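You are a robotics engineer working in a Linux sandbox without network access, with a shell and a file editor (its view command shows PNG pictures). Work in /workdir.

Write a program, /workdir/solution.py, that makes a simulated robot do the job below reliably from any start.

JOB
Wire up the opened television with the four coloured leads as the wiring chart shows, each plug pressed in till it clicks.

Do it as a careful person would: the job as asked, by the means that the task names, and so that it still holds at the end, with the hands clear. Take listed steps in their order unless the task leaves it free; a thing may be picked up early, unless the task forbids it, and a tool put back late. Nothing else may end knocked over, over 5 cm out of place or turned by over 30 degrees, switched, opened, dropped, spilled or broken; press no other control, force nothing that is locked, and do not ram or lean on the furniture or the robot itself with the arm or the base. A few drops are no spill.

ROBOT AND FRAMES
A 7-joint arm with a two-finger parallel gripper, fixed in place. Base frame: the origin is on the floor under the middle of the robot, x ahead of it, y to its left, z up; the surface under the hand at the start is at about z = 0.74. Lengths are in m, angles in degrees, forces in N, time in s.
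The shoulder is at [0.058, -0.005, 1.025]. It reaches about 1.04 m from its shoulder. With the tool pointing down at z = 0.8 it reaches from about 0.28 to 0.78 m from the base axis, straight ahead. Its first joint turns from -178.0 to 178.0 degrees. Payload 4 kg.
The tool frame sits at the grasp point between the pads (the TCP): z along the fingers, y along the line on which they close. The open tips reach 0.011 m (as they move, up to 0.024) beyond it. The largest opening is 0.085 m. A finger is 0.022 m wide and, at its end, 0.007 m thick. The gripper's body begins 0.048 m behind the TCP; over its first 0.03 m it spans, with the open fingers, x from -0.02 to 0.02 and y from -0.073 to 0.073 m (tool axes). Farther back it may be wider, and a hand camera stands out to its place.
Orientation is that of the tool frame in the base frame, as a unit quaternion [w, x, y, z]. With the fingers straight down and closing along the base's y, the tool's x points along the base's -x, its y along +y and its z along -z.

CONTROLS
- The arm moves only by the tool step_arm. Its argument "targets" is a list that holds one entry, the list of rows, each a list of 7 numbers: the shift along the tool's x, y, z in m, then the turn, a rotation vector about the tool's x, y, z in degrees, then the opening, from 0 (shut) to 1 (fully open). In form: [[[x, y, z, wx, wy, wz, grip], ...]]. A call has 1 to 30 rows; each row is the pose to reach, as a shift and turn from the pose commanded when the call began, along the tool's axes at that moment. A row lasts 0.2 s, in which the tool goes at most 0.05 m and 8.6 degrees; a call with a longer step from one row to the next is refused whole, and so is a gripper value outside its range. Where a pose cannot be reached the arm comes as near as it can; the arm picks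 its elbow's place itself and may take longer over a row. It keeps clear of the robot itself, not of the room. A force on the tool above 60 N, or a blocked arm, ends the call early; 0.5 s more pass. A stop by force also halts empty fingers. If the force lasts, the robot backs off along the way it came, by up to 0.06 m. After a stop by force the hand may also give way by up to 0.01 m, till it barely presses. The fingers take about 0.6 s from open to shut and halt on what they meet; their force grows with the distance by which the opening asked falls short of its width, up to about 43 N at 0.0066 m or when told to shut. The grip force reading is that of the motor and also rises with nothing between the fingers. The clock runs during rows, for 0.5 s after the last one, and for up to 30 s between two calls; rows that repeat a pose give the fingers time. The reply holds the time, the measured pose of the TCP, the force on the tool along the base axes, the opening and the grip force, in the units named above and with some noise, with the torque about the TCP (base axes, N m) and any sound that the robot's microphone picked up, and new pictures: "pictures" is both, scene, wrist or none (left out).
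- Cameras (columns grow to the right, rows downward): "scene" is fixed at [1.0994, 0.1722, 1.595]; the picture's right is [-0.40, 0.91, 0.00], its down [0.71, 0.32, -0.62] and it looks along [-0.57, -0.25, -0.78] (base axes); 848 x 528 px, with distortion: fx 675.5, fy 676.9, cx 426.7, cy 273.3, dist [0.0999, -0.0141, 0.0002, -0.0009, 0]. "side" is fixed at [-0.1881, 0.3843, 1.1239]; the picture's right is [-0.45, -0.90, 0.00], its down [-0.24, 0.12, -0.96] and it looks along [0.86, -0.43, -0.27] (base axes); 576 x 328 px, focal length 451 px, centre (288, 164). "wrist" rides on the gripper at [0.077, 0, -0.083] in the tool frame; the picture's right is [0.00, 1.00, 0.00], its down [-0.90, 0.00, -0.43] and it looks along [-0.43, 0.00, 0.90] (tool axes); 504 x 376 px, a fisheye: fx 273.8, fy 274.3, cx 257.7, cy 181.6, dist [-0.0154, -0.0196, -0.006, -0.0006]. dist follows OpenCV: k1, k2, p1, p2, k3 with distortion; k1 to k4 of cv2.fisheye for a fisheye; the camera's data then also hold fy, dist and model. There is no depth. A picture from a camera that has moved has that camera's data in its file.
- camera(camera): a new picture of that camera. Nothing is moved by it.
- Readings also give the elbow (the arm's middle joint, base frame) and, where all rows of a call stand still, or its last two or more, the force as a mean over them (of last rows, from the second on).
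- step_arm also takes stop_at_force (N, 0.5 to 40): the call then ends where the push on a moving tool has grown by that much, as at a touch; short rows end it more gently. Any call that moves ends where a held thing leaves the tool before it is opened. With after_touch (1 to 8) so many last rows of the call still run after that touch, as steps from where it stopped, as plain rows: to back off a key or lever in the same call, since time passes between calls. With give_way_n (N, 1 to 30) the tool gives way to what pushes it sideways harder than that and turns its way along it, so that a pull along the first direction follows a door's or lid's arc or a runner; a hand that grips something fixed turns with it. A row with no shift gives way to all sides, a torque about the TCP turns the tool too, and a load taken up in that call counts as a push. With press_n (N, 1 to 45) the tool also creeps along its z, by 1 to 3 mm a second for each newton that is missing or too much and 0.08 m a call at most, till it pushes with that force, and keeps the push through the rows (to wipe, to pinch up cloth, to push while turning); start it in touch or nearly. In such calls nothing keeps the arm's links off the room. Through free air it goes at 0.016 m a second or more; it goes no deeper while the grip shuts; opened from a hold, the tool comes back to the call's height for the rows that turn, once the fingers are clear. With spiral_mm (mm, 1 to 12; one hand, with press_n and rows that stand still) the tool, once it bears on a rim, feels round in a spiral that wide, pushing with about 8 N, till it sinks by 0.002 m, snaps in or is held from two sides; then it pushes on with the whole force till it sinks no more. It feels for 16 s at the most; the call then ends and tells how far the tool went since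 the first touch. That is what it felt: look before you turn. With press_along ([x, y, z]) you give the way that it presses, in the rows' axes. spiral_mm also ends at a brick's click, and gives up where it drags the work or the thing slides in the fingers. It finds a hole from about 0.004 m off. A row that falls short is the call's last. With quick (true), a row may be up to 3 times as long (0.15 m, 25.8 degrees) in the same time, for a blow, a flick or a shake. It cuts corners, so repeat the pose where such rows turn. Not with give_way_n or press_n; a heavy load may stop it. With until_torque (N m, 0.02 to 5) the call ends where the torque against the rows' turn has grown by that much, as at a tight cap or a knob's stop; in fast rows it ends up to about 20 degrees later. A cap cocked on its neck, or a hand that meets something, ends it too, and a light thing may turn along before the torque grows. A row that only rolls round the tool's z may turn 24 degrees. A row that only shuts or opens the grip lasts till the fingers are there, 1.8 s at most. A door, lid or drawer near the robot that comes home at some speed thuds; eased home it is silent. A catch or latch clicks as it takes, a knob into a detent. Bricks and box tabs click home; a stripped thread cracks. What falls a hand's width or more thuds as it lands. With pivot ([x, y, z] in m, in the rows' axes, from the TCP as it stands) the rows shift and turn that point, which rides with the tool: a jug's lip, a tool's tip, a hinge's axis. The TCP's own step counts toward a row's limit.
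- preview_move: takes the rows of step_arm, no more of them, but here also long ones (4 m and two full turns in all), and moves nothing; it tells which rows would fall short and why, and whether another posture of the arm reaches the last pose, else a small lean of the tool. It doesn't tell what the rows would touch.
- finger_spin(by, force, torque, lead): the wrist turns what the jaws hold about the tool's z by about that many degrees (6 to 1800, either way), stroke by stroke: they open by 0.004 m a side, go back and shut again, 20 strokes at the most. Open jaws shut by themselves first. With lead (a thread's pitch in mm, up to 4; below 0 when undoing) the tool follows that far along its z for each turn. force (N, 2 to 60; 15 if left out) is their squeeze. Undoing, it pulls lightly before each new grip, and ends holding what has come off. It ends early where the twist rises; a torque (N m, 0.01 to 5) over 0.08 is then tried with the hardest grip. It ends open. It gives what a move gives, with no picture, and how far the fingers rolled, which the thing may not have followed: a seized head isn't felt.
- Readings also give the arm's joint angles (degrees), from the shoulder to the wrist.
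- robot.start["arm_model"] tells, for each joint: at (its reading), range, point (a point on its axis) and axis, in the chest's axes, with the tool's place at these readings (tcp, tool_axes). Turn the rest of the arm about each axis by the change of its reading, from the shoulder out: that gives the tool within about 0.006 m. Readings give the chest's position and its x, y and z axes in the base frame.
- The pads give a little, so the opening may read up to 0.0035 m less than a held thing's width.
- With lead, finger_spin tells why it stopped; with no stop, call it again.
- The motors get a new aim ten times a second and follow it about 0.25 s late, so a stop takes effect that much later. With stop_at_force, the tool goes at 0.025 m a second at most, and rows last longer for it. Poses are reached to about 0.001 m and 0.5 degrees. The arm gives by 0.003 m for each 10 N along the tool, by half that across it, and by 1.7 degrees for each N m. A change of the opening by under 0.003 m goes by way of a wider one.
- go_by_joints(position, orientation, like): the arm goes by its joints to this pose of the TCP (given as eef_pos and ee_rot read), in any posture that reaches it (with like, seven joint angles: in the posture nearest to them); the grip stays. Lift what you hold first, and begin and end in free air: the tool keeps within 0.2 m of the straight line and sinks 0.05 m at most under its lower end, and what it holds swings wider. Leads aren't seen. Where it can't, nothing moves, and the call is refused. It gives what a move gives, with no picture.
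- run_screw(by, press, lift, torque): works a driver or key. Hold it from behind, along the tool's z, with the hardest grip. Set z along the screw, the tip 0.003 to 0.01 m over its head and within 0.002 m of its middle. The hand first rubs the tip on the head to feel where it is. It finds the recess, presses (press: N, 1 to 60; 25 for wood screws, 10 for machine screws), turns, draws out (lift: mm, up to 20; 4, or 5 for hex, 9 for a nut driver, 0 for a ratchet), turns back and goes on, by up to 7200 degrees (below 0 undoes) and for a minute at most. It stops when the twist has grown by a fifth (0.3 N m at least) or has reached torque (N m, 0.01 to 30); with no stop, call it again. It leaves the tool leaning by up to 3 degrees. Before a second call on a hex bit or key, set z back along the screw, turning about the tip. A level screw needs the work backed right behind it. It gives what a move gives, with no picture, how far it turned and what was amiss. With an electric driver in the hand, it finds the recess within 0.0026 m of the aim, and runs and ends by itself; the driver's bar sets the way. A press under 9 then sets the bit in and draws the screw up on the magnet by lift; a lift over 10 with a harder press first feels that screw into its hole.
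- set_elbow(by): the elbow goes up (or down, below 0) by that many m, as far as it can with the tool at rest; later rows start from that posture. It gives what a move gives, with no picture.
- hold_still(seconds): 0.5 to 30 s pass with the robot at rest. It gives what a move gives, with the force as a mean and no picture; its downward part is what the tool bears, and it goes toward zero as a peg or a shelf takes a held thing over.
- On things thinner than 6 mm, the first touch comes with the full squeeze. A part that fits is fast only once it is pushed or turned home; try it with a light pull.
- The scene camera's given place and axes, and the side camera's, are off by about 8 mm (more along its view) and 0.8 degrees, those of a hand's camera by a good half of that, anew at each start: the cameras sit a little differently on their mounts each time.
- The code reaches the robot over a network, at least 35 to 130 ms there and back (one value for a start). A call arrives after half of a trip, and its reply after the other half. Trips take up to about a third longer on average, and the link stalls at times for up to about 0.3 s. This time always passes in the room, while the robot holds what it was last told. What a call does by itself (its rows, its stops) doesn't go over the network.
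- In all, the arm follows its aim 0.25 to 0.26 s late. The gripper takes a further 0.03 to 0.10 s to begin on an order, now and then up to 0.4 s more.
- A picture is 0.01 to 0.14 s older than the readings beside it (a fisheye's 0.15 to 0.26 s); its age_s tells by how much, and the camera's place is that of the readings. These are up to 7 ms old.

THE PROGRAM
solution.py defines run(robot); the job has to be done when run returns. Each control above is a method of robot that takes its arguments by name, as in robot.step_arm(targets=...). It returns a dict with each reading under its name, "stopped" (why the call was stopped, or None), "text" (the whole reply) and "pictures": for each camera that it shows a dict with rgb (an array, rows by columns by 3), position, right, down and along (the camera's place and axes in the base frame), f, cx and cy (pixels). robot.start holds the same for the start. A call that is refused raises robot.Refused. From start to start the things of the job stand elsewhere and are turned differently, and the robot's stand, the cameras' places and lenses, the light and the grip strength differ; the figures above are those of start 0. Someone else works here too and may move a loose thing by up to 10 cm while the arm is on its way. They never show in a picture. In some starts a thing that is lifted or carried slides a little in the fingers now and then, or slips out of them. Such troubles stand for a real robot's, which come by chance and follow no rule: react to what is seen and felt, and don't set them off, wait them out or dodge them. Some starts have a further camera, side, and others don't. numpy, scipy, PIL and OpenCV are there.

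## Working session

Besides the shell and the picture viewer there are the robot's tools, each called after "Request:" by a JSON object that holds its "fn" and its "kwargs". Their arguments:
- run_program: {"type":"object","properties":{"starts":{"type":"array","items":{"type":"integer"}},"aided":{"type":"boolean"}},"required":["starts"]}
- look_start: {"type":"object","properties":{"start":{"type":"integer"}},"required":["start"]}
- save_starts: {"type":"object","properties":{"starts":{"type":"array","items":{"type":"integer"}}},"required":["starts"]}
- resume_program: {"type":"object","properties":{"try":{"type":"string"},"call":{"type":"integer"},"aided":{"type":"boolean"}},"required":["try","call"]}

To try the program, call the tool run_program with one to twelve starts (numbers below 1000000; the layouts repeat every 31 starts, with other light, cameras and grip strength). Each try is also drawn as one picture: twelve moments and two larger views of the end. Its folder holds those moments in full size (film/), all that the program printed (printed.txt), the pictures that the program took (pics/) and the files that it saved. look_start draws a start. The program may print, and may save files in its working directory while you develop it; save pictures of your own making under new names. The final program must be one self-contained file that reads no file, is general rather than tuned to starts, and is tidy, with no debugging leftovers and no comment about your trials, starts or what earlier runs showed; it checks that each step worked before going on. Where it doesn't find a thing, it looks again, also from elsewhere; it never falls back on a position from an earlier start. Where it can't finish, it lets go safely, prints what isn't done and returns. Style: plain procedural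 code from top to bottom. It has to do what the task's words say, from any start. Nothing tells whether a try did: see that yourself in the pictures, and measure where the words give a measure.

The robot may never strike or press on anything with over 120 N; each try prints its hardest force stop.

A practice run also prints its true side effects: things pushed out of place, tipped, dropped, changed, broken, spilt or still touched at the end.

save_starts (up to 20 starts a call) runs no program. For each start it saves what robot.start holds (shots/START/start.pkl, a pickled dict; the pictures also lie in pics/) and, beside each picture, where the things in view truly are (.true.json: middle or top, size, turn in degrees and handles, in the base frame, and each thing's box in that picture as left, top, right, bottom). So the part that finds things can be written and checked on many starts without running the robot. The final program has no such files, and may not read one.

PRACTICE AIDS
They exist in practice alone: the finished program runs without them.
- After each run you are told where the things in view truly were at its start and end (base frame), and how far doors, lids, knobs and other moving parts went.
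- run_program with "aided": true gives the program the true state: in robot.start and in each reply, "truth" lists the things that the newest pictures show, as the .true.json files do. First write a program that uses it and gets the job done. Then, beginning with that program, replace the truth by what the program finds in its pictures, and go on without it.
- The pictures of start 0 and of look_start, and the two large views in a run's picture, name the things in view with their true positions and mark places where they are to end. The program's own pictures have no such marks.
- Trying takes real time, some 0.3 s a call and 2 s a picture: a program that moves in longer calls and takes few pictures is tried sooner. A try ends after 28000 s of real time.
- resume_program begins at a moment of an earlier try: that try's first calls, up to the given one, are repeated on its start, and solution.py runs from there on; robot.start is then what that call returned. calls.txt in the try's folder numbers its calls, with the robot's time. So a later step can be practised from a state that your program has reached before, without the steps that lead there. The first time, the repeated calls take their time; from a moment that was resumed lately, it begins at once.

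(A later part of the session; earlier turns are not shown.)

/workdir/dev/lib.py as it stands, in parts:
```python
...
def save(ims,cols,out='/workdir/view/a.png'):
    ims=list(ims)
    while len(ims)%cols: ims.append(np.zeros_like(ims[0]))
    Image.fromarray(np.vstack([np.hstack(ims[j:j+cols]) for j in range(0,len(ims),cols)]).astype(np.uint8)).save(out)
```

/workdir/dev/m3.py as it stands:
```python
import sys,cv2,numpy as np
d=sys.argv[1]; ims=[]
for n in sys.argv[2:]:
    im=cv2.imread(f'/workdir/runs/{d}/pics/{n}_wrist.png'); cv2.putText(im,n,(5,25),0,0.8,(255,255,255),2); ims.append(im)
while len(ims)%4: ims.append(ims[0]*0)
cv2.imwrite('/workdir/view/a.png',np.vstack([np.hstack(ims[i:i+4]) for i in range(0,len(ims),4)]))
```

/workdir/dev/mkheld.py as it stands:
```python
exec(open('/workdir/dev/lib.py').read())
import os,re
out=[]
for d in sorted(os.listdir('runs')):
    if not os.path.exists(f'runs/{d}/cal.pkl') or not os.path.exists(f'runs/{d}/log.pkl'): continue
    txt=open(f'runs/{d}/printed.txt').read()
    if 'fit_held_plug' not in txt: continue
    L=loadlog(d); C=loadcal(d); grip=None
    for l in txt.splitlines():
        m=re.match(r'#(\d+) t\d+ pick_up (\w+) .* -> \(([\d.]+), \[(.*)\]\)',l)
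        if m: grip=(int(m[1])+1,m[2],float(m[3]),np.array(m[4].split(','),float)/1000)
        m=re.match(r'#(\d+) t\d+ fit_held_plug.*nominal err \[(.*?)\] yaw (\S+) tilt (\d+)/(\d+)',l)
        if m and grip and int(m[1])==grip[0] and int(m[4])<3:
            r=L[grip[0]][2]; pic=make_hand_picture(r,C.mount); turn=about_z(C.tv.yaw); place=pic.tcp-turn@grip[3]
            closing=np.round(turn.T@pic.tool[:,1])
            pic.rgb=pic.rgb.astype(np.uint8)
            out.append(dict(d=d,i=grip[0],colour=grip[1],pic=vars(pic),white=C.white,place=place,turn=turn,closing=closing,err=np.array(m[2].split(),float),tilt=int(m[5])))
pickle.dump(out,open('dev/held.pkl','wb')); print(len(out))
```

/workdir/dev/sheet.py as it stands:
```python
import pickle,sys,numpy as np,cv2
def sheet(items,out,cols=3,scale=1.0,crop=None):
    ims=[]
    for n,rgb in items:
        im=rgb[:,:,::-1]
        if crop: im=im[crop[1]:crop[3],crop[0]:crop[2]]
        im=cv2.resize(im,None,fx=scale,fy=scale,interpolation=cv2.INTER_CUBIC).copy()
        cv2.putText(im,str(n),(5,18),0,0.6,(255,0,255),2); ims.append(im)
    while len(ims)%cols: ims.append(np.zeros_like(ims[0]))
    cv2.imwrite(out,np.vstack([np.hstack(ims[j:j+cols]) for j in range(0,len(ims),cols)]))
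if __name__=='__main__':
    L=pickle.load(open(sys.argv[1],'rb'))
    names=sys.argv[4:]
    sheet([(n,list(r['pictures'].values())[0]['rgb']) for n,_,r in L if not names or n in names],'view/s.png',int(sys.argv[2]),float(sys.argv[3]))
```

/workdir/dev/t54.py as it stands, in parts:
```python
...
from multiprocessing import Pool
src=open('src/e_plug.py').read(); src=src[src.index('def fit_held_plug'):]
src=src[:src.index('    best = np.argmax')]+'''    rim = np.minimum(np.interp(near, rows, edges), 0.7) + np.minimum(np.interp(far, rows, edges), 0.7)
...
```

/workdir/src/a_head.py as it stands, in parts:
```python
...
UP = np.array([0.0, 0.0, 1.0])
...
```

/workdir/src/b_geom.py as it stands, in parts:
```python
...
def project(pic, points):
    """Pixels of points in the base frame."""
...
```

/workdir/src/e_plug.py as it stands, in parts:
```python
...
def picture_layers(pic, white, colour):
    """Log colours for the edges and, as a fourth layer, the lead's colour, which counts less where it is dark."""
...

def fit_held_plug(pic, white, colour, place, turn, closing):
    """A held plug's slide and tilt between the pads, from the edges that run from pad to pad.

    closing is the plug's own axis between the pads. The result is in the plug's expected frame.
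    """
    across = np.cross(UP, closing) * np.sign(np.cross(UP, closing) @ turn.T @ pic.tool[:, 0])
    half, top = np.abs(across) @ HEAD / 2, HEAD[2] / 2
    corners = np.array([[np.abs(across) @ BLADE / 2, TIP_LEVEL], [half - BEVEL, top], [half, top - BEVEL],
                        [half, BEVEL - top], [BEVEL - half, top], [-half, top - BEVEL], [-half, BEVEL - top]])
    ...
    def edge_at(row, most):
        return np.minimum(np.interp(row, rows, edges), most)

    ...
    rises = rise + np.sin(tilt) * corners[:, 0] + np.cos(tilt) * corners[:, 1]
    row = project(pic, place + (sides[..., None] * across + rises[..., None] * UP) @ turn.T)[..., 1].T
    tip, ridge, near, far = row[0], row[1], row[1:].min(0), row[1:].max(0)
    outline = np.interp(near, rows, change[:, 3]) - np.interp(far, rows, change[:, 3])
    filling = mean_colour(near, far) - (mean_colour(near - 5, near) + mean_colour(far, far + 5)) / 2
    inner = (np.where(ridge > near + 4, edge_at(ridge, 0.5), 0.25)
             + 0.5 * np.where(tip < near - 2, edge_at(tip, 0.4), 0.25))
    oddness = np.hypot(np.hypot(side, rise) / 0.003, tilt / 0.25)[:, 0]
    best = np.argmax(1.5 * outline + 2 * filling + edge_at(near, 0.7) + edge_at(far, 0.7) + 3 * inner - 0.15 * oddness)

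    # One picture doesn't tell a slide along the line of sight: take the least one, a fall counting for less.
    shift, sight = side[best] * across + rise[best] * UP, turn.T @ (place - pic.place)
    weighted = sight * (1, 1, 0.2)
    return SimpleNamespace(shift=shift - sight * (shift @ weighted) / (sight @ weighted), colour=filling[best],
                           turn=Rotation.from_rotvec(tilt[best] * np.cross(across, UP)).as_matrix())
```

View /workdir/runs/028_start2025/film.png

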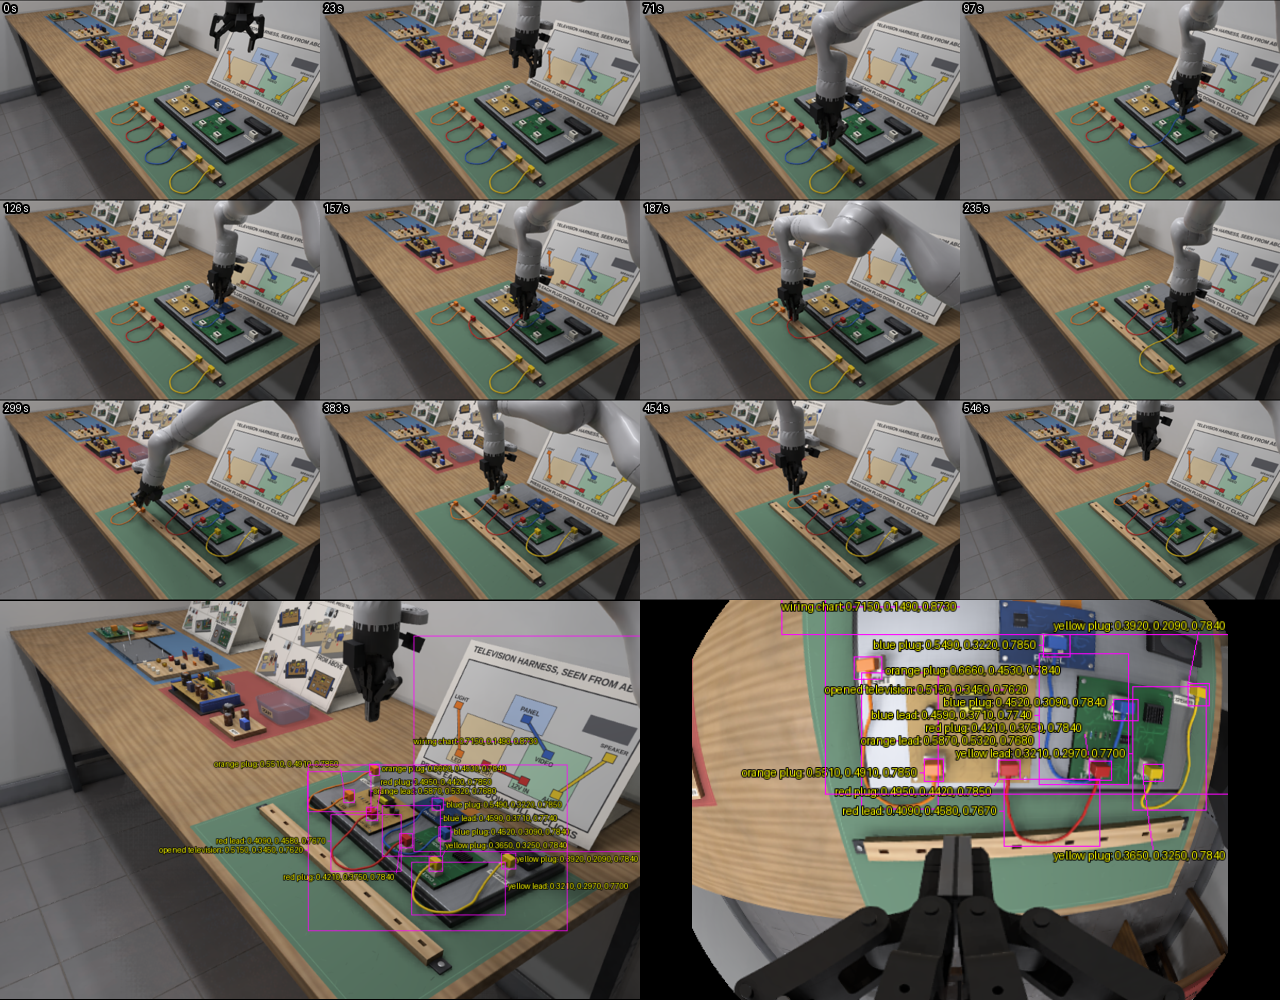

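```bash
cd /workdir && ls runs/028_start2025/pics | grep wrist.png | sed 's/_wrist.png//' | tr '\n' ' '; echo; ls runs/028_start2026/pics | grep wrist.png | sed 's/_wrist.png//' | tr '\n' ' '; echo; ls runs/028_start2024/pics | grep wrist.png | sed 's/_wrist.png//' | tr '\n' ' '; echo; sed -n 128,200p runs/028_start2025/calls.txt | awk '{printf "%s:%s ", $1,$2}'; cat runs/028_start2025/pics/$(ls runs/028_start2025/pics | grep wrist.json | sed -n 40p)
```

```text
000 005 007 008 010 012 013 015 016 017 019 020 022 029 041 042 044 045 051 064 065 067 068 074 085 086 087 089 096 111 112 113 114 120 130 131 133 134 140 152 153 154 155 162 177 178 179 180 181 182 184 185 186 187 188 189 195 206 207 208 209 215 224 225 226 227 229 230 231 232 233 234 236 237 242 256 257 258 259 260 
000 006 007 009 011 013 014 016 017 018 020 021 023 029 043 044 046 047 053 069 070 072 073 079 091 092 093 095 100 112 113 115 116 121 136 137 138 140 146 157 159 160 161 169 170 171 172 173 175 176 177 179 180 182 183 188 201 202 204 205 210 222 223 224 225 226 
000 006 007 009 011 013 014 016 017 018 020 021 023 029 044 046 047 049 055 071 072 074 075 082 096 097 099 100 106 118 119 121 122 128 140 141 142 143 149 161 162 164 165 171 183 184 186 187 193 206 207 209 210 211 
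128:298.8 129:299.8 130:300.8 131:302.4 132:303.5 133:306.9 134:309.5 135:310.5 136:313.9 137:314.6 138:323.4 139:324.2 140:325.4 141:326.3 142:330.5 143:331.5 144:334.7 145:335.9 146:338.0 147:342.7 148:344.5 149:346.3 150:347.7 151:360.3 152:361.8 153:363.6 154:365.4 155:377.9 156:379.3 157:383.1 158:385.0 159:386.0 160:387.6 161:388.8 162:390.7 163:392.8 164:396.1 165:396.9 166:398.1 167:399.4 168:401.2 169:402.2 170:405.4 171:406.6 172:408.7 173:415.2 174:416.9 175:420.1 176:421.7 177:422.7 178:423.7 179:425.2 180:426.4 181:431.2 182:433.7 183:434.7 184:435.6 185:437.2 186:440.0 187:441.1 188:442.3 189:446.3 190:450.5 191:452.3 192:454.1 193:455.5 194:464.8 195:466.2 196:468.0 197:469.8 198:481.9 199:483.7 200:486.9 {"position": [0.5515, 0.3034, 1.0112], "right": [-0.7378, -0.6751, 0.0029], "down": [-0.6085, 0.667, 0.4299], "along": [-0.2922, 0.3154, -0.9029], "f": 273.8, "cx": 257.7, "cy": 181.6, "fy": 274.3, "dist": [-0.0154, -0.0196, -0.006, -0.0006], "model": "fisheye", "age_s": 0.194}
```

```bash
cd /workdir && python3 dev/m3.py 028_start2025 153 155 162 177 186 188 189 195 207 209 215 224 234 237 242 256 && cp view/a.png view/b.png && python3 dev/m3.py 028_start2026 159 160 161 169 170 171 172 175 179 182 183 188
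```

```text
(no output)
```

View /workdir/view/b.png

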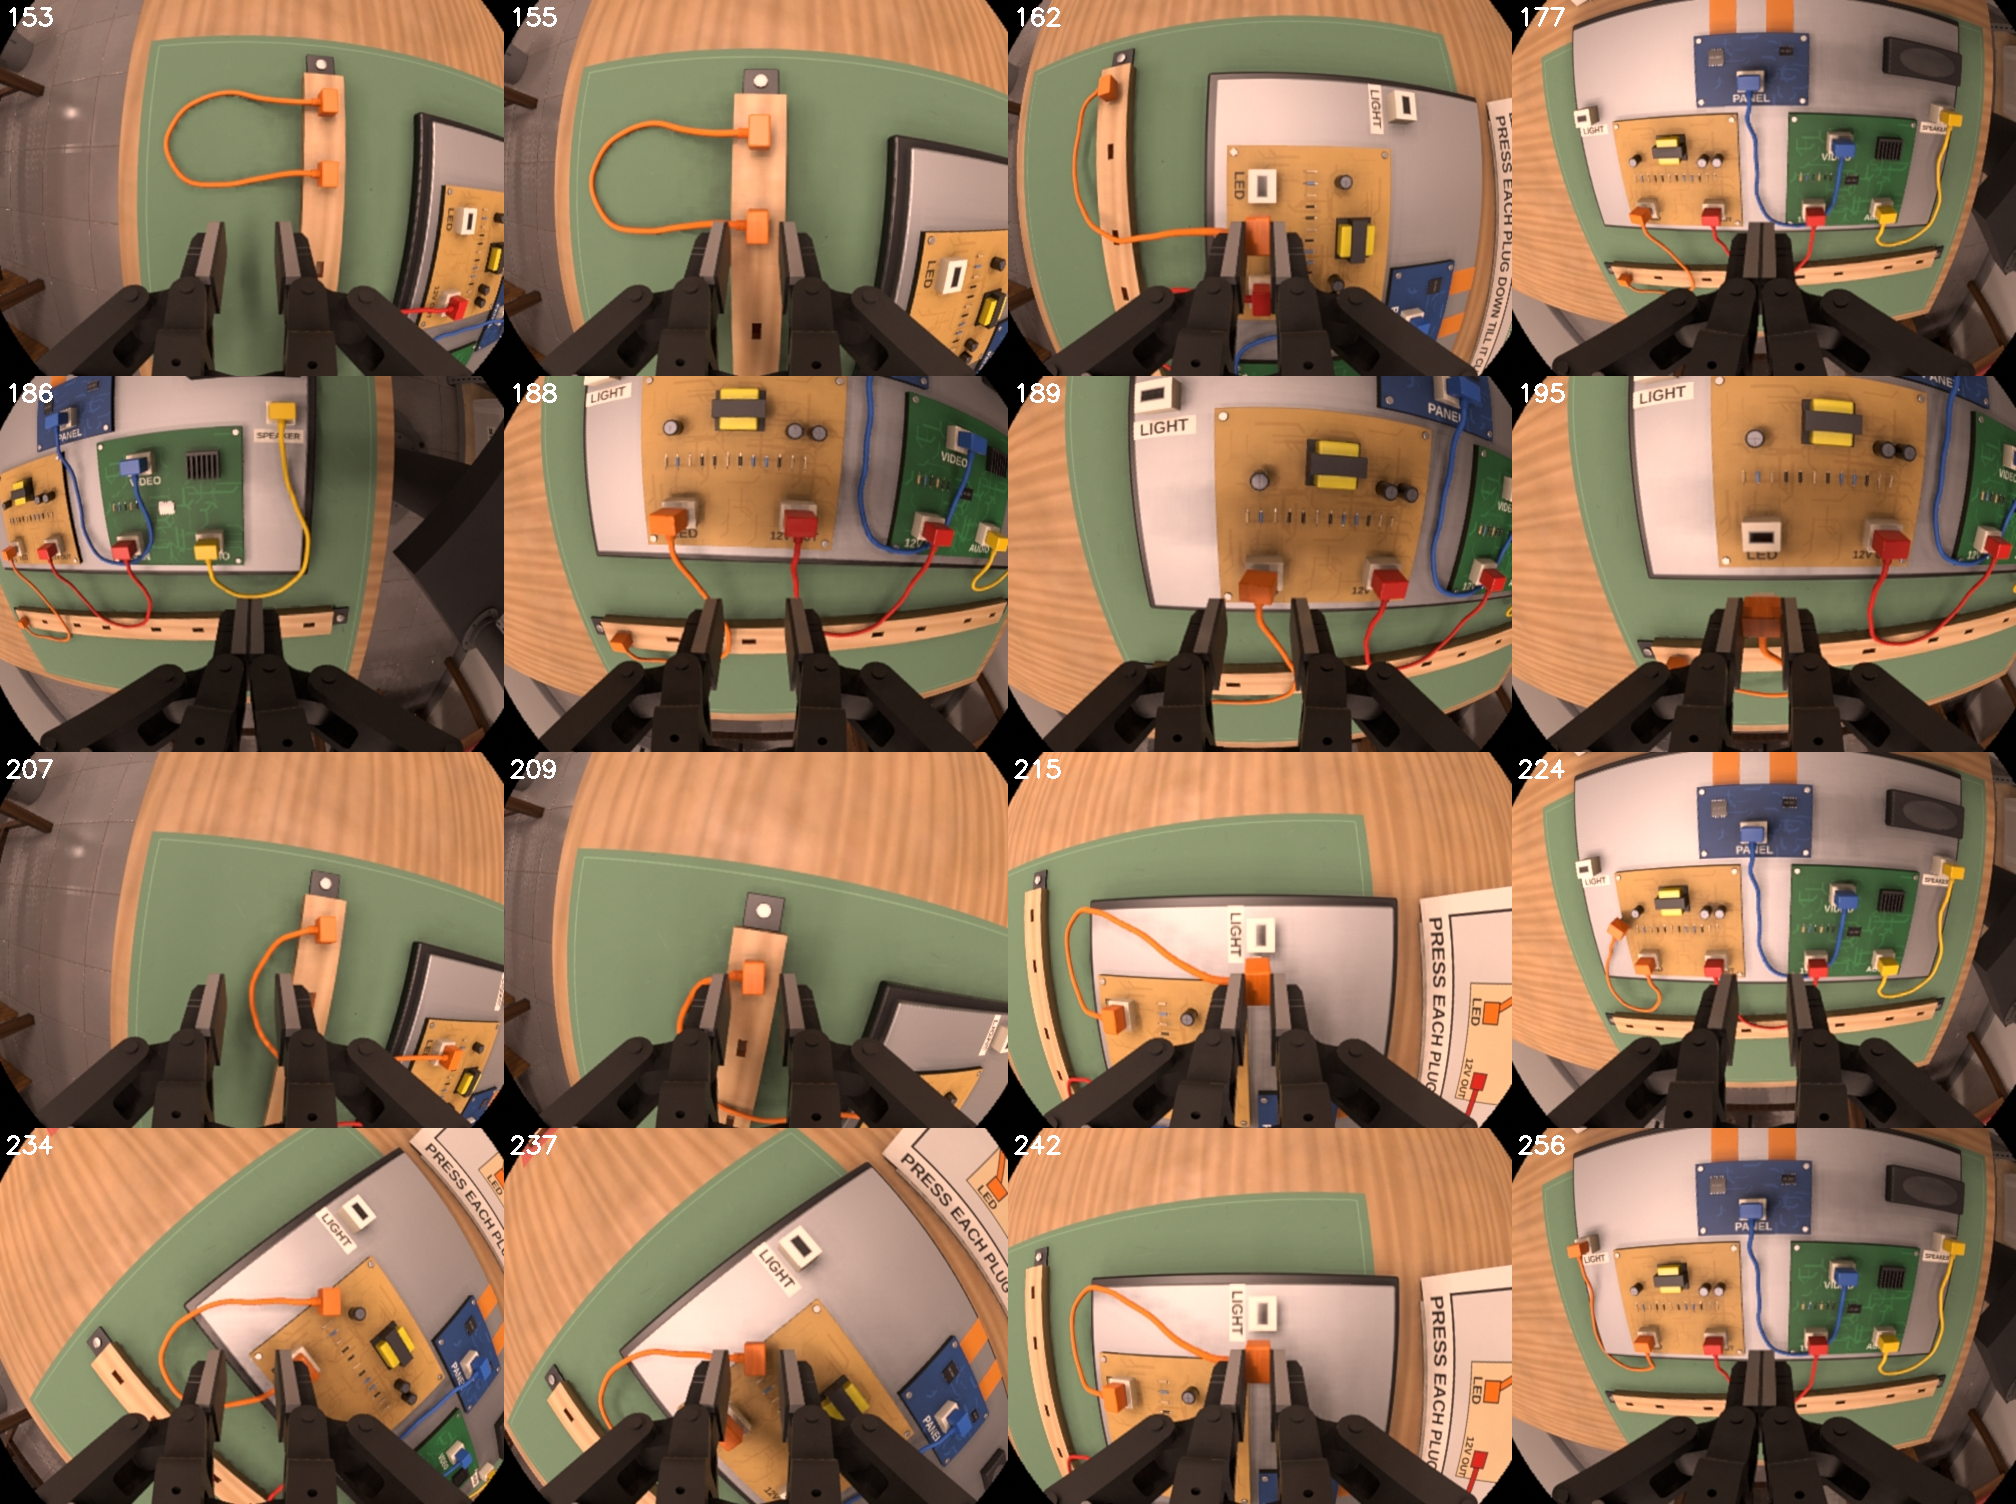

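View /workdir/view/a.png

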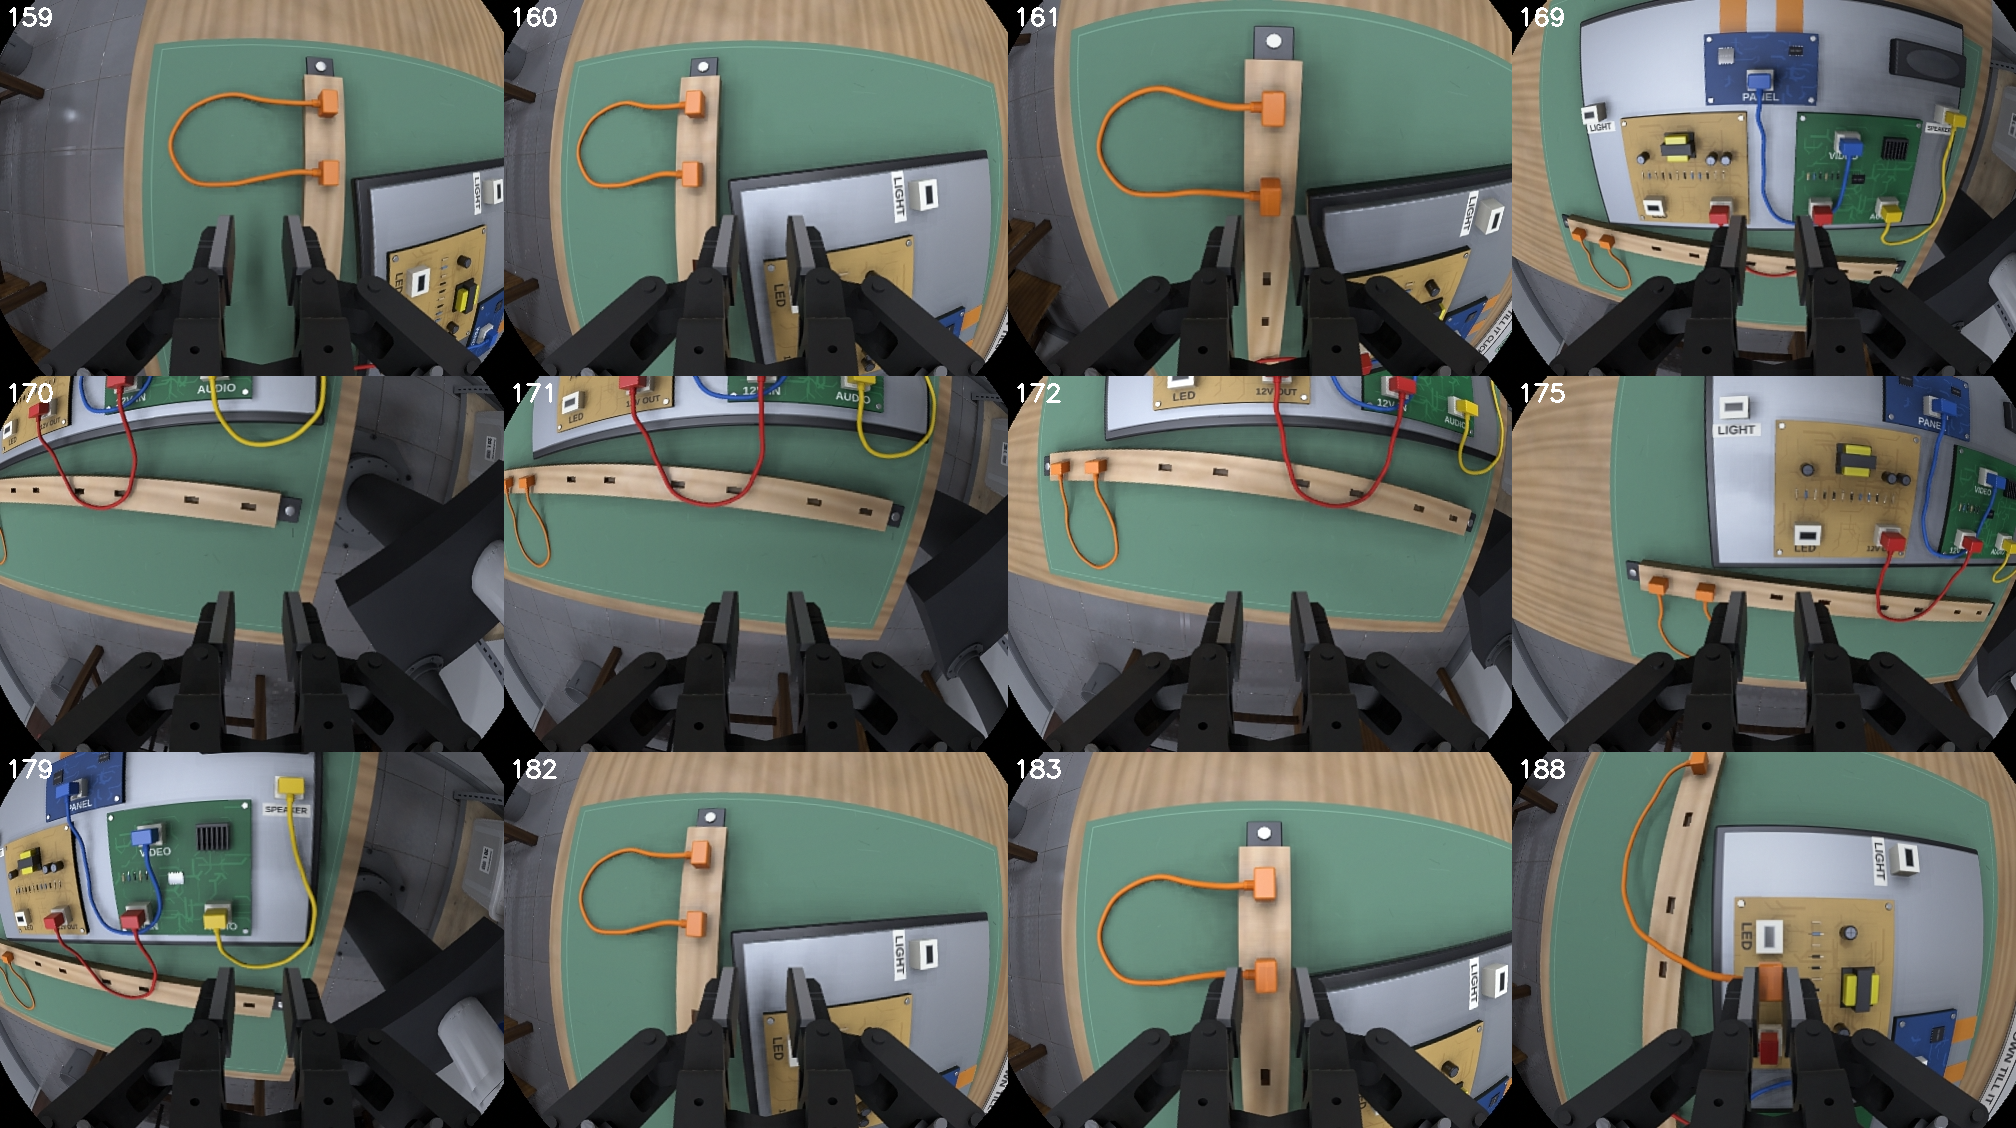

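```bash
cd /workdir && cat src/*.py dev/wrap.py > solution.py
```

```text
(no output)
```

Request:
{"fn": "run_program", "kwargs": {"starts": [2025,2026], "aided": true}}

```text
start 2025: the program ran to its end; ended at 492 s after 205 calls; force stops 0; side effects: none; picture: runs/029_start2025/film.png
truly, at the start (base frame, m): orange lead middle [0.452, 0.675, 0.747]; orange plug middle [0.522, 0.643, 0.758], turned -135.0 degrees; orange plug middle [0.485, 0.606, 0.758], turned -135.0 degrees; red lead middle [0.364, 0.587, 0.747]; red plug middle [0.434, 0.554, 0.758], turned -135.0 degrees; red plug middle [0.397, 0.517, 0.758], turned -135.0 degrees; blue lead middle [0.276, 0.498, 0.747]; blue plug middle [0.345, 0.466, 0.758], turned -135.0 degrees; blue plug middle [0.309, 0.429, 0.758], turned -135.0 degrees; yellow lead middle [0.187, 0.41, 0.747]; yellow plug middle [0.257, 0.377, 0.758], turned -135.0 degrees; yellow plug middle [0.22, 0.341, 0.758], turned -135.0 degrees; opened television middle [0.514, 0.345, 0.762], turned -138.0 degrees; wiring chart middle [0.715, 0.149, 0.873], turned -131.0 degrees
truly, at the end (base frame, m): orange lead middle [0.587, 0.532, 0.768]; orange plug middle [0.666, 0.453, 0.785], turned -139.0 degrees; orange plug middle [0.551, 0.491, 0.785], turned -138.0 degrees; red lead middle [0.409, 0.458, 0.767]; red plug middle [0.495, 0.442, 0.785], turned -139.0 degrees; red plug middle [0.421, 0.375, 0.784], turned -138.0 degrees; blue lead middle [0.459, 0.371, 0.774]; blue plug middle [0.549, 0.322, 0.785], turned -140.0 degrees; blue plug middle [0.452, 0.309, 0.784], turned -139.0 degrees; yellow lead middle [0.322, 0.297, 0.77]; yellow plug middle [0.365, 0.325, 0.784], turned -138.0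 degrees; yellow plug middle [0.392, 0.209, 0.784], turned -138.0 degrees; opened television middle [0.514, 0.345, 0.762], turned -138.0 degrees; wiring chart middle [0.715, 0.149, 0.873], turned -131.0 degrees

start 2026: the program ran to its end; ended at 404 s after 181 calls; force stops 0; side effects: none; picture: runs/029_start2026/film.png
truly, at the start (base frame, m): orange lead middle [0.558, 0.569, 0.747]; orange plug middle [0.628, 0.536, 0.758], turned -135.0 degrees; orange plug middle [0.591, 0.5, 0.758], turned -135.0 degrees; red lead middle [0.47, 0.481, 0.747]; red plug middle [0.54, 0.448, 0.758], turned -135.0 degrees; red plug middle [0.503, 0.411, 0.758], turned -135.0 degrees; blue lead middle [0.382, 0.392, 0.747]; blue plug middle [0.451, 0.36, 0.758], turned -135.0 degrees; blue plug middle [0.415, 0.323, 0.758], turned -135.0 degrees; yellow lead middle [0.293, 0.304, 0.747]; yellow plug middle [0.363, 0.271, 0.758], turned -135.0 degrees; yellow plug middle [0.326, 0.234, 0.758], turned -135.0 degrees; opened television middle [0.58, 0.231, 0.762], turned -127.0 degrees; wiring chart middle [0.827, 0.029, 0.873], turned -138.0 degrees
truly, at the end (base frame, m): orange lead middle [0.616, 0.429, 0.768]; orange plug middle [0.708, 0.366, 0.785], turned -128.0 degrees; orange plug middle [0.588, 0.382, 0.785], turned -127.0 degrees; red lead middle [0.455, 0.321, 0.767]; red plug middle [0.543, 0.322, 0.785], turned -128.0 degrees; red plug middle [0.482, 0.242, 0.784], turned -127.0 degrees; blue lead middle [0.521, 0.246, 0.774]; blue plug middle [0.618, 0.215, 0.784], turned -128.0 degrees; blue plug middle [0.526, 0.184, 0.784], turned -128.0 degrees; yellow lead middle [0.4, 0.147, 0.77]; yellow plug middle [0.437, 0.182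, 0.784], turned -127.0 degrees; yellow plug middle [0.486, 0.074, 0.784], turned -128.0 degrees; opened television middle [0.58, 0.231, 0.762], turned -127.0 degrees; wiring chart middle [0.827, 0.029, 0.873], turned -138.0 degrees
```

```bash
cd /workdir && cp final_v2.py solution.py && for d in runs/029_*; do echo == $d; grep -v '^$' $d/printed.txt | awk '/yellow SPEAKER True/{f=1} f' | grep -v proud | cut -c1-200; done
```

```text
== runs/029_start2025
#128 t288 plug_in yellow SPEAKER True err [ 0.7 -0.1  0.3] yaw -0 tilt 0/0
#131 t298 fit_plug orange n2 s0.77 c0.24 l0.62 err [-0.4  0.4  1.3] yaw -0 tilt 2/0
#132 t301 fit_plug orange n3 s0.78 c0.28 l0.59 err [-0.1  0.5  1. ] yaw 0 tilt 2/0
#137 t307 pick_up orange LED misses 0 -> (0.012, [9.7, -0.0, 24.9]) w 0.012
#138 t310 fit_held_plug c0.24 shift [-3.5 -0.1 -3.8] tilt [ 0. 20.] | nominal err [-0.5 -0.2 -0.1] yaw -0 tilt 0/2 | fit err [-4.2 -0.3 -5.3] yaw -1 tilt 20/2
#138 t310 bring_to_socket [-0.4  0.2  0. ]
      #142 ['stopped in row 3: it sank and bears again, or is held from t'] F [-0.1, -1.3, 1.7]
#148 t346 press_on_head False
#148 t346 plug_in orange LED False err [ 2.7  0.4 -2.7] yaw -0 tilt 0/13
#157 t375 search_plugs {'orange': [((0.94), (0.37), (0.49), [-0.206, -0.218, -0.017]), ((0.93), (0.39), (0.5), [-0.128, -0.085, 0.011])]}
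#159 t388 fit_plug orange n2 s0.84 c0.36 l0.52 err [1.7 1.  3.6] yaw -1 tilt 9/13
#160 t392 fit_plug orange n3 s0.86 c0.34 l0.58 err [0.9 0.7 1.2] yaw -1 tilt 10/13
#165 t398 pick_up orange LED misses 0 -> (0.018, [0.0, -0.7, 21.5]) w 0.0187
#166 t400 fit_held_plug c0.27 shift [-0.1  0.3 -1.1] tilt [2. 0.] | nominal err [-0.3  1.1  1.7] yaw 0 tilt 0/2 | fit err [-0.4  1.6  0.6] yaw 0 tilt 1/2
#166 t400 bring_to_socket [-0.6 -0.2  0. ]
      #169 ['heard: snap'] F [-3.3, -3.5, 15.0]
#175 t416 press_on_head True
#175 t416 plug_in orange LED True err [-0.1  0.3 -0.7] yaw -0 tilt 0/1
#178 t426 fit_plug orange n2 s0.79 c0.22 l0.61 err [-0.3 -0.3 -1.1] yaw 2 tilt 9/7
#179 t429 fit_plug orange n3 s0.79 c0.26 l0.59 err [-0.2 -0.3 -0.5] yaw 1 tilt 5/7
#182 t434 pick_up orange LIGHT misses 0 -> (0.012, [10.9, -0.0, 24.7]) w 0.0118
#183 t439 fit_held_plug c0.53 shift [-0.3 -0.  -0.3] tilt [-0. -2.] | nominal err [ 0.3 -0.  -0.1] yaw 0 tilt 0/1 | fit err [ 0.1 -0.1 -0.4] yaw 0 tilt 2/1
#183 t439 bring_to_socket [0.1 0.1 0. ]
      #187 ['heard: snap'] F [-4.8, -2.3, 11.1]
#195 t459 press_on_head True
#195 t459 plug_in orange LIGHT True err [ 0.6  0.5 -0.7] yaw 1 tilt 0/1
      #203 ['stopped in row 12: the force on the tool changed by as much '] F [-0.1, -0.5, 1.0]
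#204 t488 press_on_head True
All four leads are plugged in as the chart shows.
== runs/029_start2026
#134 t295 plug_in yellow SPEAKER True err [ 1.1 -1.7  1.3] yaw 0 tilt 0/0
#137 t304 fit_plug orange n2 s0.86 c0.35 l0.68 err [-0.2  1.   1.3] yaw -0 tilt 2/0
#138 t307 fit_plug orange n3 s0.87 c0.36 l0.57 err [0.2 1.1 1.7] yaw -0 tilt 2/0
#143 t314 pick_up orange LED misses 0 -> (0.012, [10.7, -0.0, 24.7]) w 0.0121
#144 t317 fit_held_plug c0.48 shift [-0.2  0.  -0.2] tilt [0. 2.] | nominal err [0.7 0.5 0.6] yaw -1 tilt 0/4 | fit err [0.4 0.5 0.4] yaw -1 tilt 1/4
#144 t317 bring_to_socket [-1.3  0.1  0. ]
      #147 ['stopped in row 14: the force on the tool changed by as much '] F [-2.3, -2.0, 2.3]
      #149 ['heard: snap', 'stopped in row 3: it sank and bears again, or is held from t'] F [-0.6, 1.1, 1.0]
#155 t341 press_on_head True
#155 t341 plug_in orange LED True err [0.  1.5 0.3] yaw -1 tilt 0/0
#158 t351 fit_plug orange n2 s0.88 c0.35 l0.68 err [0.1 0.5 1.8] yaw 1 tilt 1/6
#159 t354 fit_plug orange n3 s0.83 c0.34 l0.52 err [-0.2  0.5  1.5] yaw 1 tilt 2/6
#162 t359 pick_up orange LIGHT misses 0 -> (0.012, [9.3, -0.0, 24.0]) w 0.012
#163 t364 fit_held_plug c0.52 shift [ 0. -0.  0.] tilt [-0. -2.] | nominal err [-0.5 -0.1  1.6] yaw 0 tilt 0/3 | fit err [-0.3 -0.1  1.6] yaw 0 tilt 1/3
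#163 t364 bring_to_socket [-1.2  1.3  0. ]
      #167 ['heard: snap'] F [-5.1, -2.7, 13.2]
#175 t382 press_on_head True
#175 t382 plug_in orange LIGHT True err [0.9 1.8 0.3] yaw 0 tilt 0/1
All four leads are plugged in as the chart shows.
```

```bash
cd /workdir && python3 dev/mkheld.py && python3 - <<'E'
import pickle
D=pickle.load(open('dev/held.pkl','rb'))
D=[c for c in D if c['tilt']<60 and not (c['d']=='013_start2' and c['i']==225)]
pickle.dump(D,open('dev/held.pkl','wb')); print(len(D))
print([(k,c['d'],c['i']) for k,c in enumerate(D) if c['d'].startswith('029') and c['colour']=='orange'])
E
cat > dev/t55.py <<'E'
exec(open('/workdir/dev/lib.py').read())
D=pickle.load(open('dev/held.pkl','rb')); ims=[]
for k in map(int,sys.argv[1:]):
    c=D[k]; pic=SimpleNamespace(**c['pic']); pic.rgb=pic.rgb.astype(np.float32)
    m=project(pic,c['place']); x0,y0=int(m[0])-35,int(m[1])-50
    M=np.array([[5,0,-x0*5],[0,5,-y0*5]],float)
    im=cv2.warpAffine(pic.rgb.astype(np.uint8),M,(350,500),flags=cv2.INTER_CUBIC)
    lay=picture_layers(pic,c['white'],c['colour'])[...,3]
    l=cv2.warpAffine(np.clip(lay*300,0,255).astype(np.uint8),M,(350,500))[:,100:250]; l=np.dstack([l]*3)
    cv2.putText(im,'%d t%d'%(k,c['tilt']),(5,20),0,0.7,(255,255,255),2)
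    ims.append(np.hstack([im,l]))
save(ims,4)
E
python3 dev/t55.py $(python3 - <<'E'
import pickle
D=pickle.load(open('dev/held.pkl','rb'))
print(*[k for k,c in enumerate(D) if c['d'].startswith('029') and c['colour']=='orange'][:4],93,219,420,479)
E
)
```

```text
540
507
[(496, '029_start2025', 138), (497, '029_start2025', 166), (498, '029_start2025', 183), (505, '029_start2026', 144), (506, '029_start2026', 163)]
```

View /workdir/view/a.png

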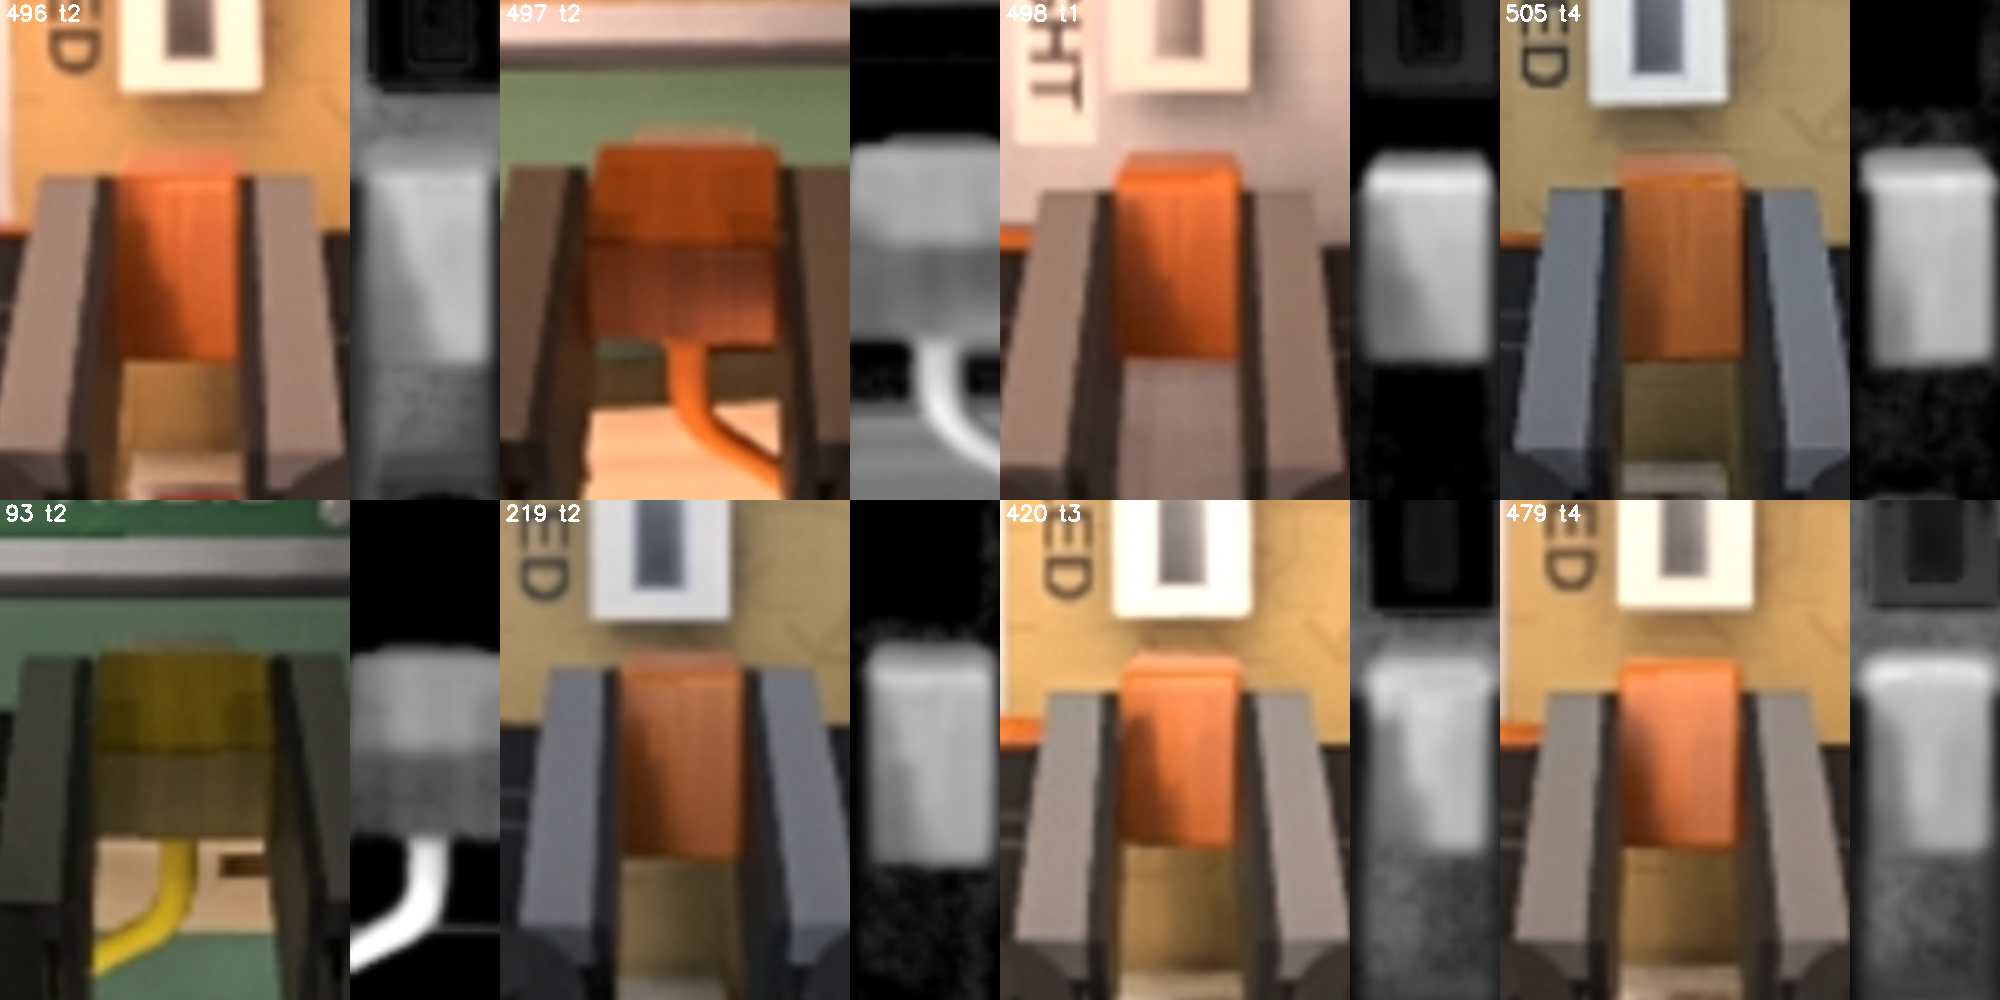

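```bash
cd /workdir && cat > dev/t56.py <<'E'
exec(open('/workdir/dev/lib.py').read())
from multiprocessing import Pool
src=open('src/e_plug.py').read(); src=src[src.index('def fit_held_plug'):]
src=src[:src.index('    best = np.argmax')]+'''    s=1.5 * outline + 2 * filling + edge_at(near, 0.7) + edge_at(far, 0.7) + 3 * inner - 0.15 * oddness
    return dict(s=s,oddness=oddness,side=side[:,0],rise=rise[:,0],tilt=tilt[:,0],across=across)
'''
exec(src)
D=pickle.load(open('dev/held.pkl','rb'))
def work(k):
    c=D[k]; pic=SimpleNamespace(**c['pic']); pic.rgb=pic.rgb.astype(np.float32)
    h=fit_held_plug(pic,c['white'],c['colour'],c['place'],c['turn'],c['closing']); s=h['s']; b=s.argmax()
    shift,sight=h['side'][b]*h['across']+h['rise'][b]*UP,c['turn'].T@(c['place']-pic.place); weighted=sight*(1,1,.2)
    shift=shift-sight*(shift@weighted)/(sight@weighted); turn=Rotation.from_rotvec(h['tilt'][b]*np.cross(h['across'],UP)).as_matrix()
    rv=Rotation.from_matrix(turn).as_rotvec(degrees=True); tilt=rv[0]+rv[1]
    used=np.linalg.norm(shift)>0.0013 or abs(tilt)>8
    gain=s[b]-s[h['oddness']<0.5].max()
    return used,gain,k,c['d'],c['i'],c['colour'],'narrow' if c['closing'][0] else 'broad',c['tilt'],round(tilt),c['err'],np.round(c['err']+shift*1000-5*(turn[:,2]-UP),1)
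for r in sorted([r for r in Pool(2).map(work,range(len(D))) if r[0]],key=lambda r:r[1]): print('%.2f'%r[1],*r[2:])
E
python3 dev/t56.py
```

```text
0.00 38 012_start0 125 orange narrow 2 0 [-0.7  0.5  0.9] [-0.7  0.9 -0.5]
0.00 42 012_start12 51 red narrow 1 0 [ 0.2 -1.   1.1] [ 0.2 -0.6 -0.2]
0.00 72 012_start30 170 orange narrow 4 -2 [ 0.4 -0.8 -0.6] [ 0.4 -0.5 -2.1]
0.00 80 012_start30 407 orange narrow 2 0 [ 0.2 -1.4  0.3] [ 0.2 -1.  -1.1]
0.00 152 014_start8 87 red narrow 2 -3 [-0.7 -0.5  0.9] [-0.7 -0.4 -0.6]
0.00 341 024_start222 42 blue narrow 1 0 [-0.3 -0.7  1.1] [-0.3 -0.3 -0.4]
0.00 446 027_start1039 220 orange broad 1 0 [-0.6 -0.1  2. ] [-1.8 -0.1  1. ]
0.00 285 023_start157 38 blue narrow 2 2 [0.4 0.5 2.1] [0.4 1.  0.8]
0.00 418 026_start1161 121 yellow narrow 3 0 [0.5 0.2 0.9] [ 0.5  0.6 -0.4]
0.00 6 011_start16 107 orange narrow 0 2 [0.1 0.2 1.4] [ 0.1  0.8 -0.2]
0.01 172 015_start21 383 orange narrow 1 2 [ 0.5 -0.2  0.5] [ 0.6  0.3 -1. ]
0.01 457 027_start1130 39 blue narrow 2 5 [ 0.1 -0.4  0.7] [ 0.2  0.3 -0.6]
0.01 429 026_start1192 166 orange broad 2 2 [ 1.  -0.5  1. ] [-0.3 -0.5 -0.2]
0.02 273 022_start150 93 yellow narrow 5 9 [-0.2 -0.6 -0.2] [-0.2  0.3 -0.5]
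0.03 260 022_start143 21 blue narrow 4 9 [ 0.3 -0.2 -0.9] [ 0.3  0.5 -0.5]
0.04 471 027_start115 141 orange narrow 2 3 [-0.3 -0.7  0.7] [-0.4 -0.1 -0.7]
0.06 131 014_start16 199 yellow narrow 7 9 [-0.6 -0.6 -0.2] [-0.6  0.3 -0.7]
0.06 481 027_start233 21 blue narrow 8 7 [0.5 2.4 1.8] [0.5 2.7 3.1]
0.06 143 014_start26 58 blue narrow 3 5 [ 0.1  0.7 -1.5] [ 0.1  0.7 -0.1]
0.07 275 022_start150 129 orange broad 7 9 [-0.1 -1.2  0.1] [-0.7 -1.2  0.3]
0.07 16 011_start24 20 blue narrow 4 9 [-0.4 -0.6  0.1] [-0.4  0.   0.7]
0.08 344 024_start222 99 yellow narrow 3 10 [-0.  -0.1 -0.7] [-0.   0.7 -0.2]
0.10 489 027_start233 188 orange broad 2 -2 [ 0.6 -0.2  1.8] [-0.5 -0.3  0.6]
0.11 322 023_start185 128 orange broad 3 -3 [0.6 1.  2.8] [-0.3  1.   1.7]
0.12 420 026_start1161 157 orange broad 3 10 [-0.2 -1.   6.9] [-3.1 -0.9  5.3]
0.16 209 020_start16 121 orange broad 8 2 [ 1.9  1.6 -0.4] [ 0.3  1.6 -1.9]
0.32 55 012_start28 129 orange broad 5 9 [ 1.   0.  -0.6] [ 0.2  0.  -0.6]
0.46 496 029_start2025 138 orange broad 2 20 [-0.5 -0.2 -0.1] [-5.7 -0.3 -3.6]
0.53 469 027_start115 101 yellow narrow 11 10 [ 0.1 -0.7  4.1] [-0.1  0.9  1.8]
0.64 331 023_start192 131 orange broad 10 14 [2.2 0.7 0.7] [-0.3  0.7 -0.2]
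0.82 386 024_start233 143 orange narrow 12 12 [-0.  -0.4  3.5] [-0.2  1.4  0.9]
1.10 221 022_start108 20 blue narrow 14 10 [ 0.5 -0.4  4.1] [0.5 1.1 1.9]
1.15 486 027_start233 131 yellow narrow 15 10 [-0.4 -0.8  4.1] [-0.6  0.7  2. ]
1.22 480 027_start1161 156 orange broad 8 12 [ 2.4 -0.4  1.1] [-0.5 -0.4 -0.3]
1.43 230 022_start115 38 blue narrow 43 36 [-0.6 -5.7  1.8] [-0.9 -1.4 -2.3]
1.44 25 011_start26 39 blue narrow 12 10 [-0.3 -2.2  1.2] [-0.3 -0.5 -2.1]
1.56 127 014_start16 70 blue narrow 24 21 [-0.  -0.7  8.2] [0.1 2.7 2.7]
1.67 29 011_start26 103 yellow narrow 33 29 [ 0.3 -4.7  0.7] [ 0.3 -1.5 -2.1]
2.04 411 026_start1130 152 orange broad 12 20 [ 2.4 -0.8  0.7] [-1.2 -0.8 -0.8]
2.24 226 022_start108 94 yellow narrow 44 29 [-0.1 -6.3  0.7] [-0.2 -2.7 -3.5]
2.31 483 027_start233 64 red narrow 15 10 [0.5 0.6 9.6] [0.4 3.1 3.6]
2.48 463 027_start1130 148 orange broad 14 20 [ 3.5 -0.2  0.9] [-0.6 -0.1 -1. ]
2.50 417 026_start1161 93 yellow narrow 16 15 [ 0.2 -1.4  7.5] [0.2 1.4 2.2]
2.67 165 015_start12 213 orange narrow 18 5 [ 2.9 -2.9  6.9] [ 2.9 -0.7  0.4]
2.89 71 012_start30 136 orange broad 24 22 [ 6.5  0.6 -0.8] [ 0.   0.6 -3.5]
```

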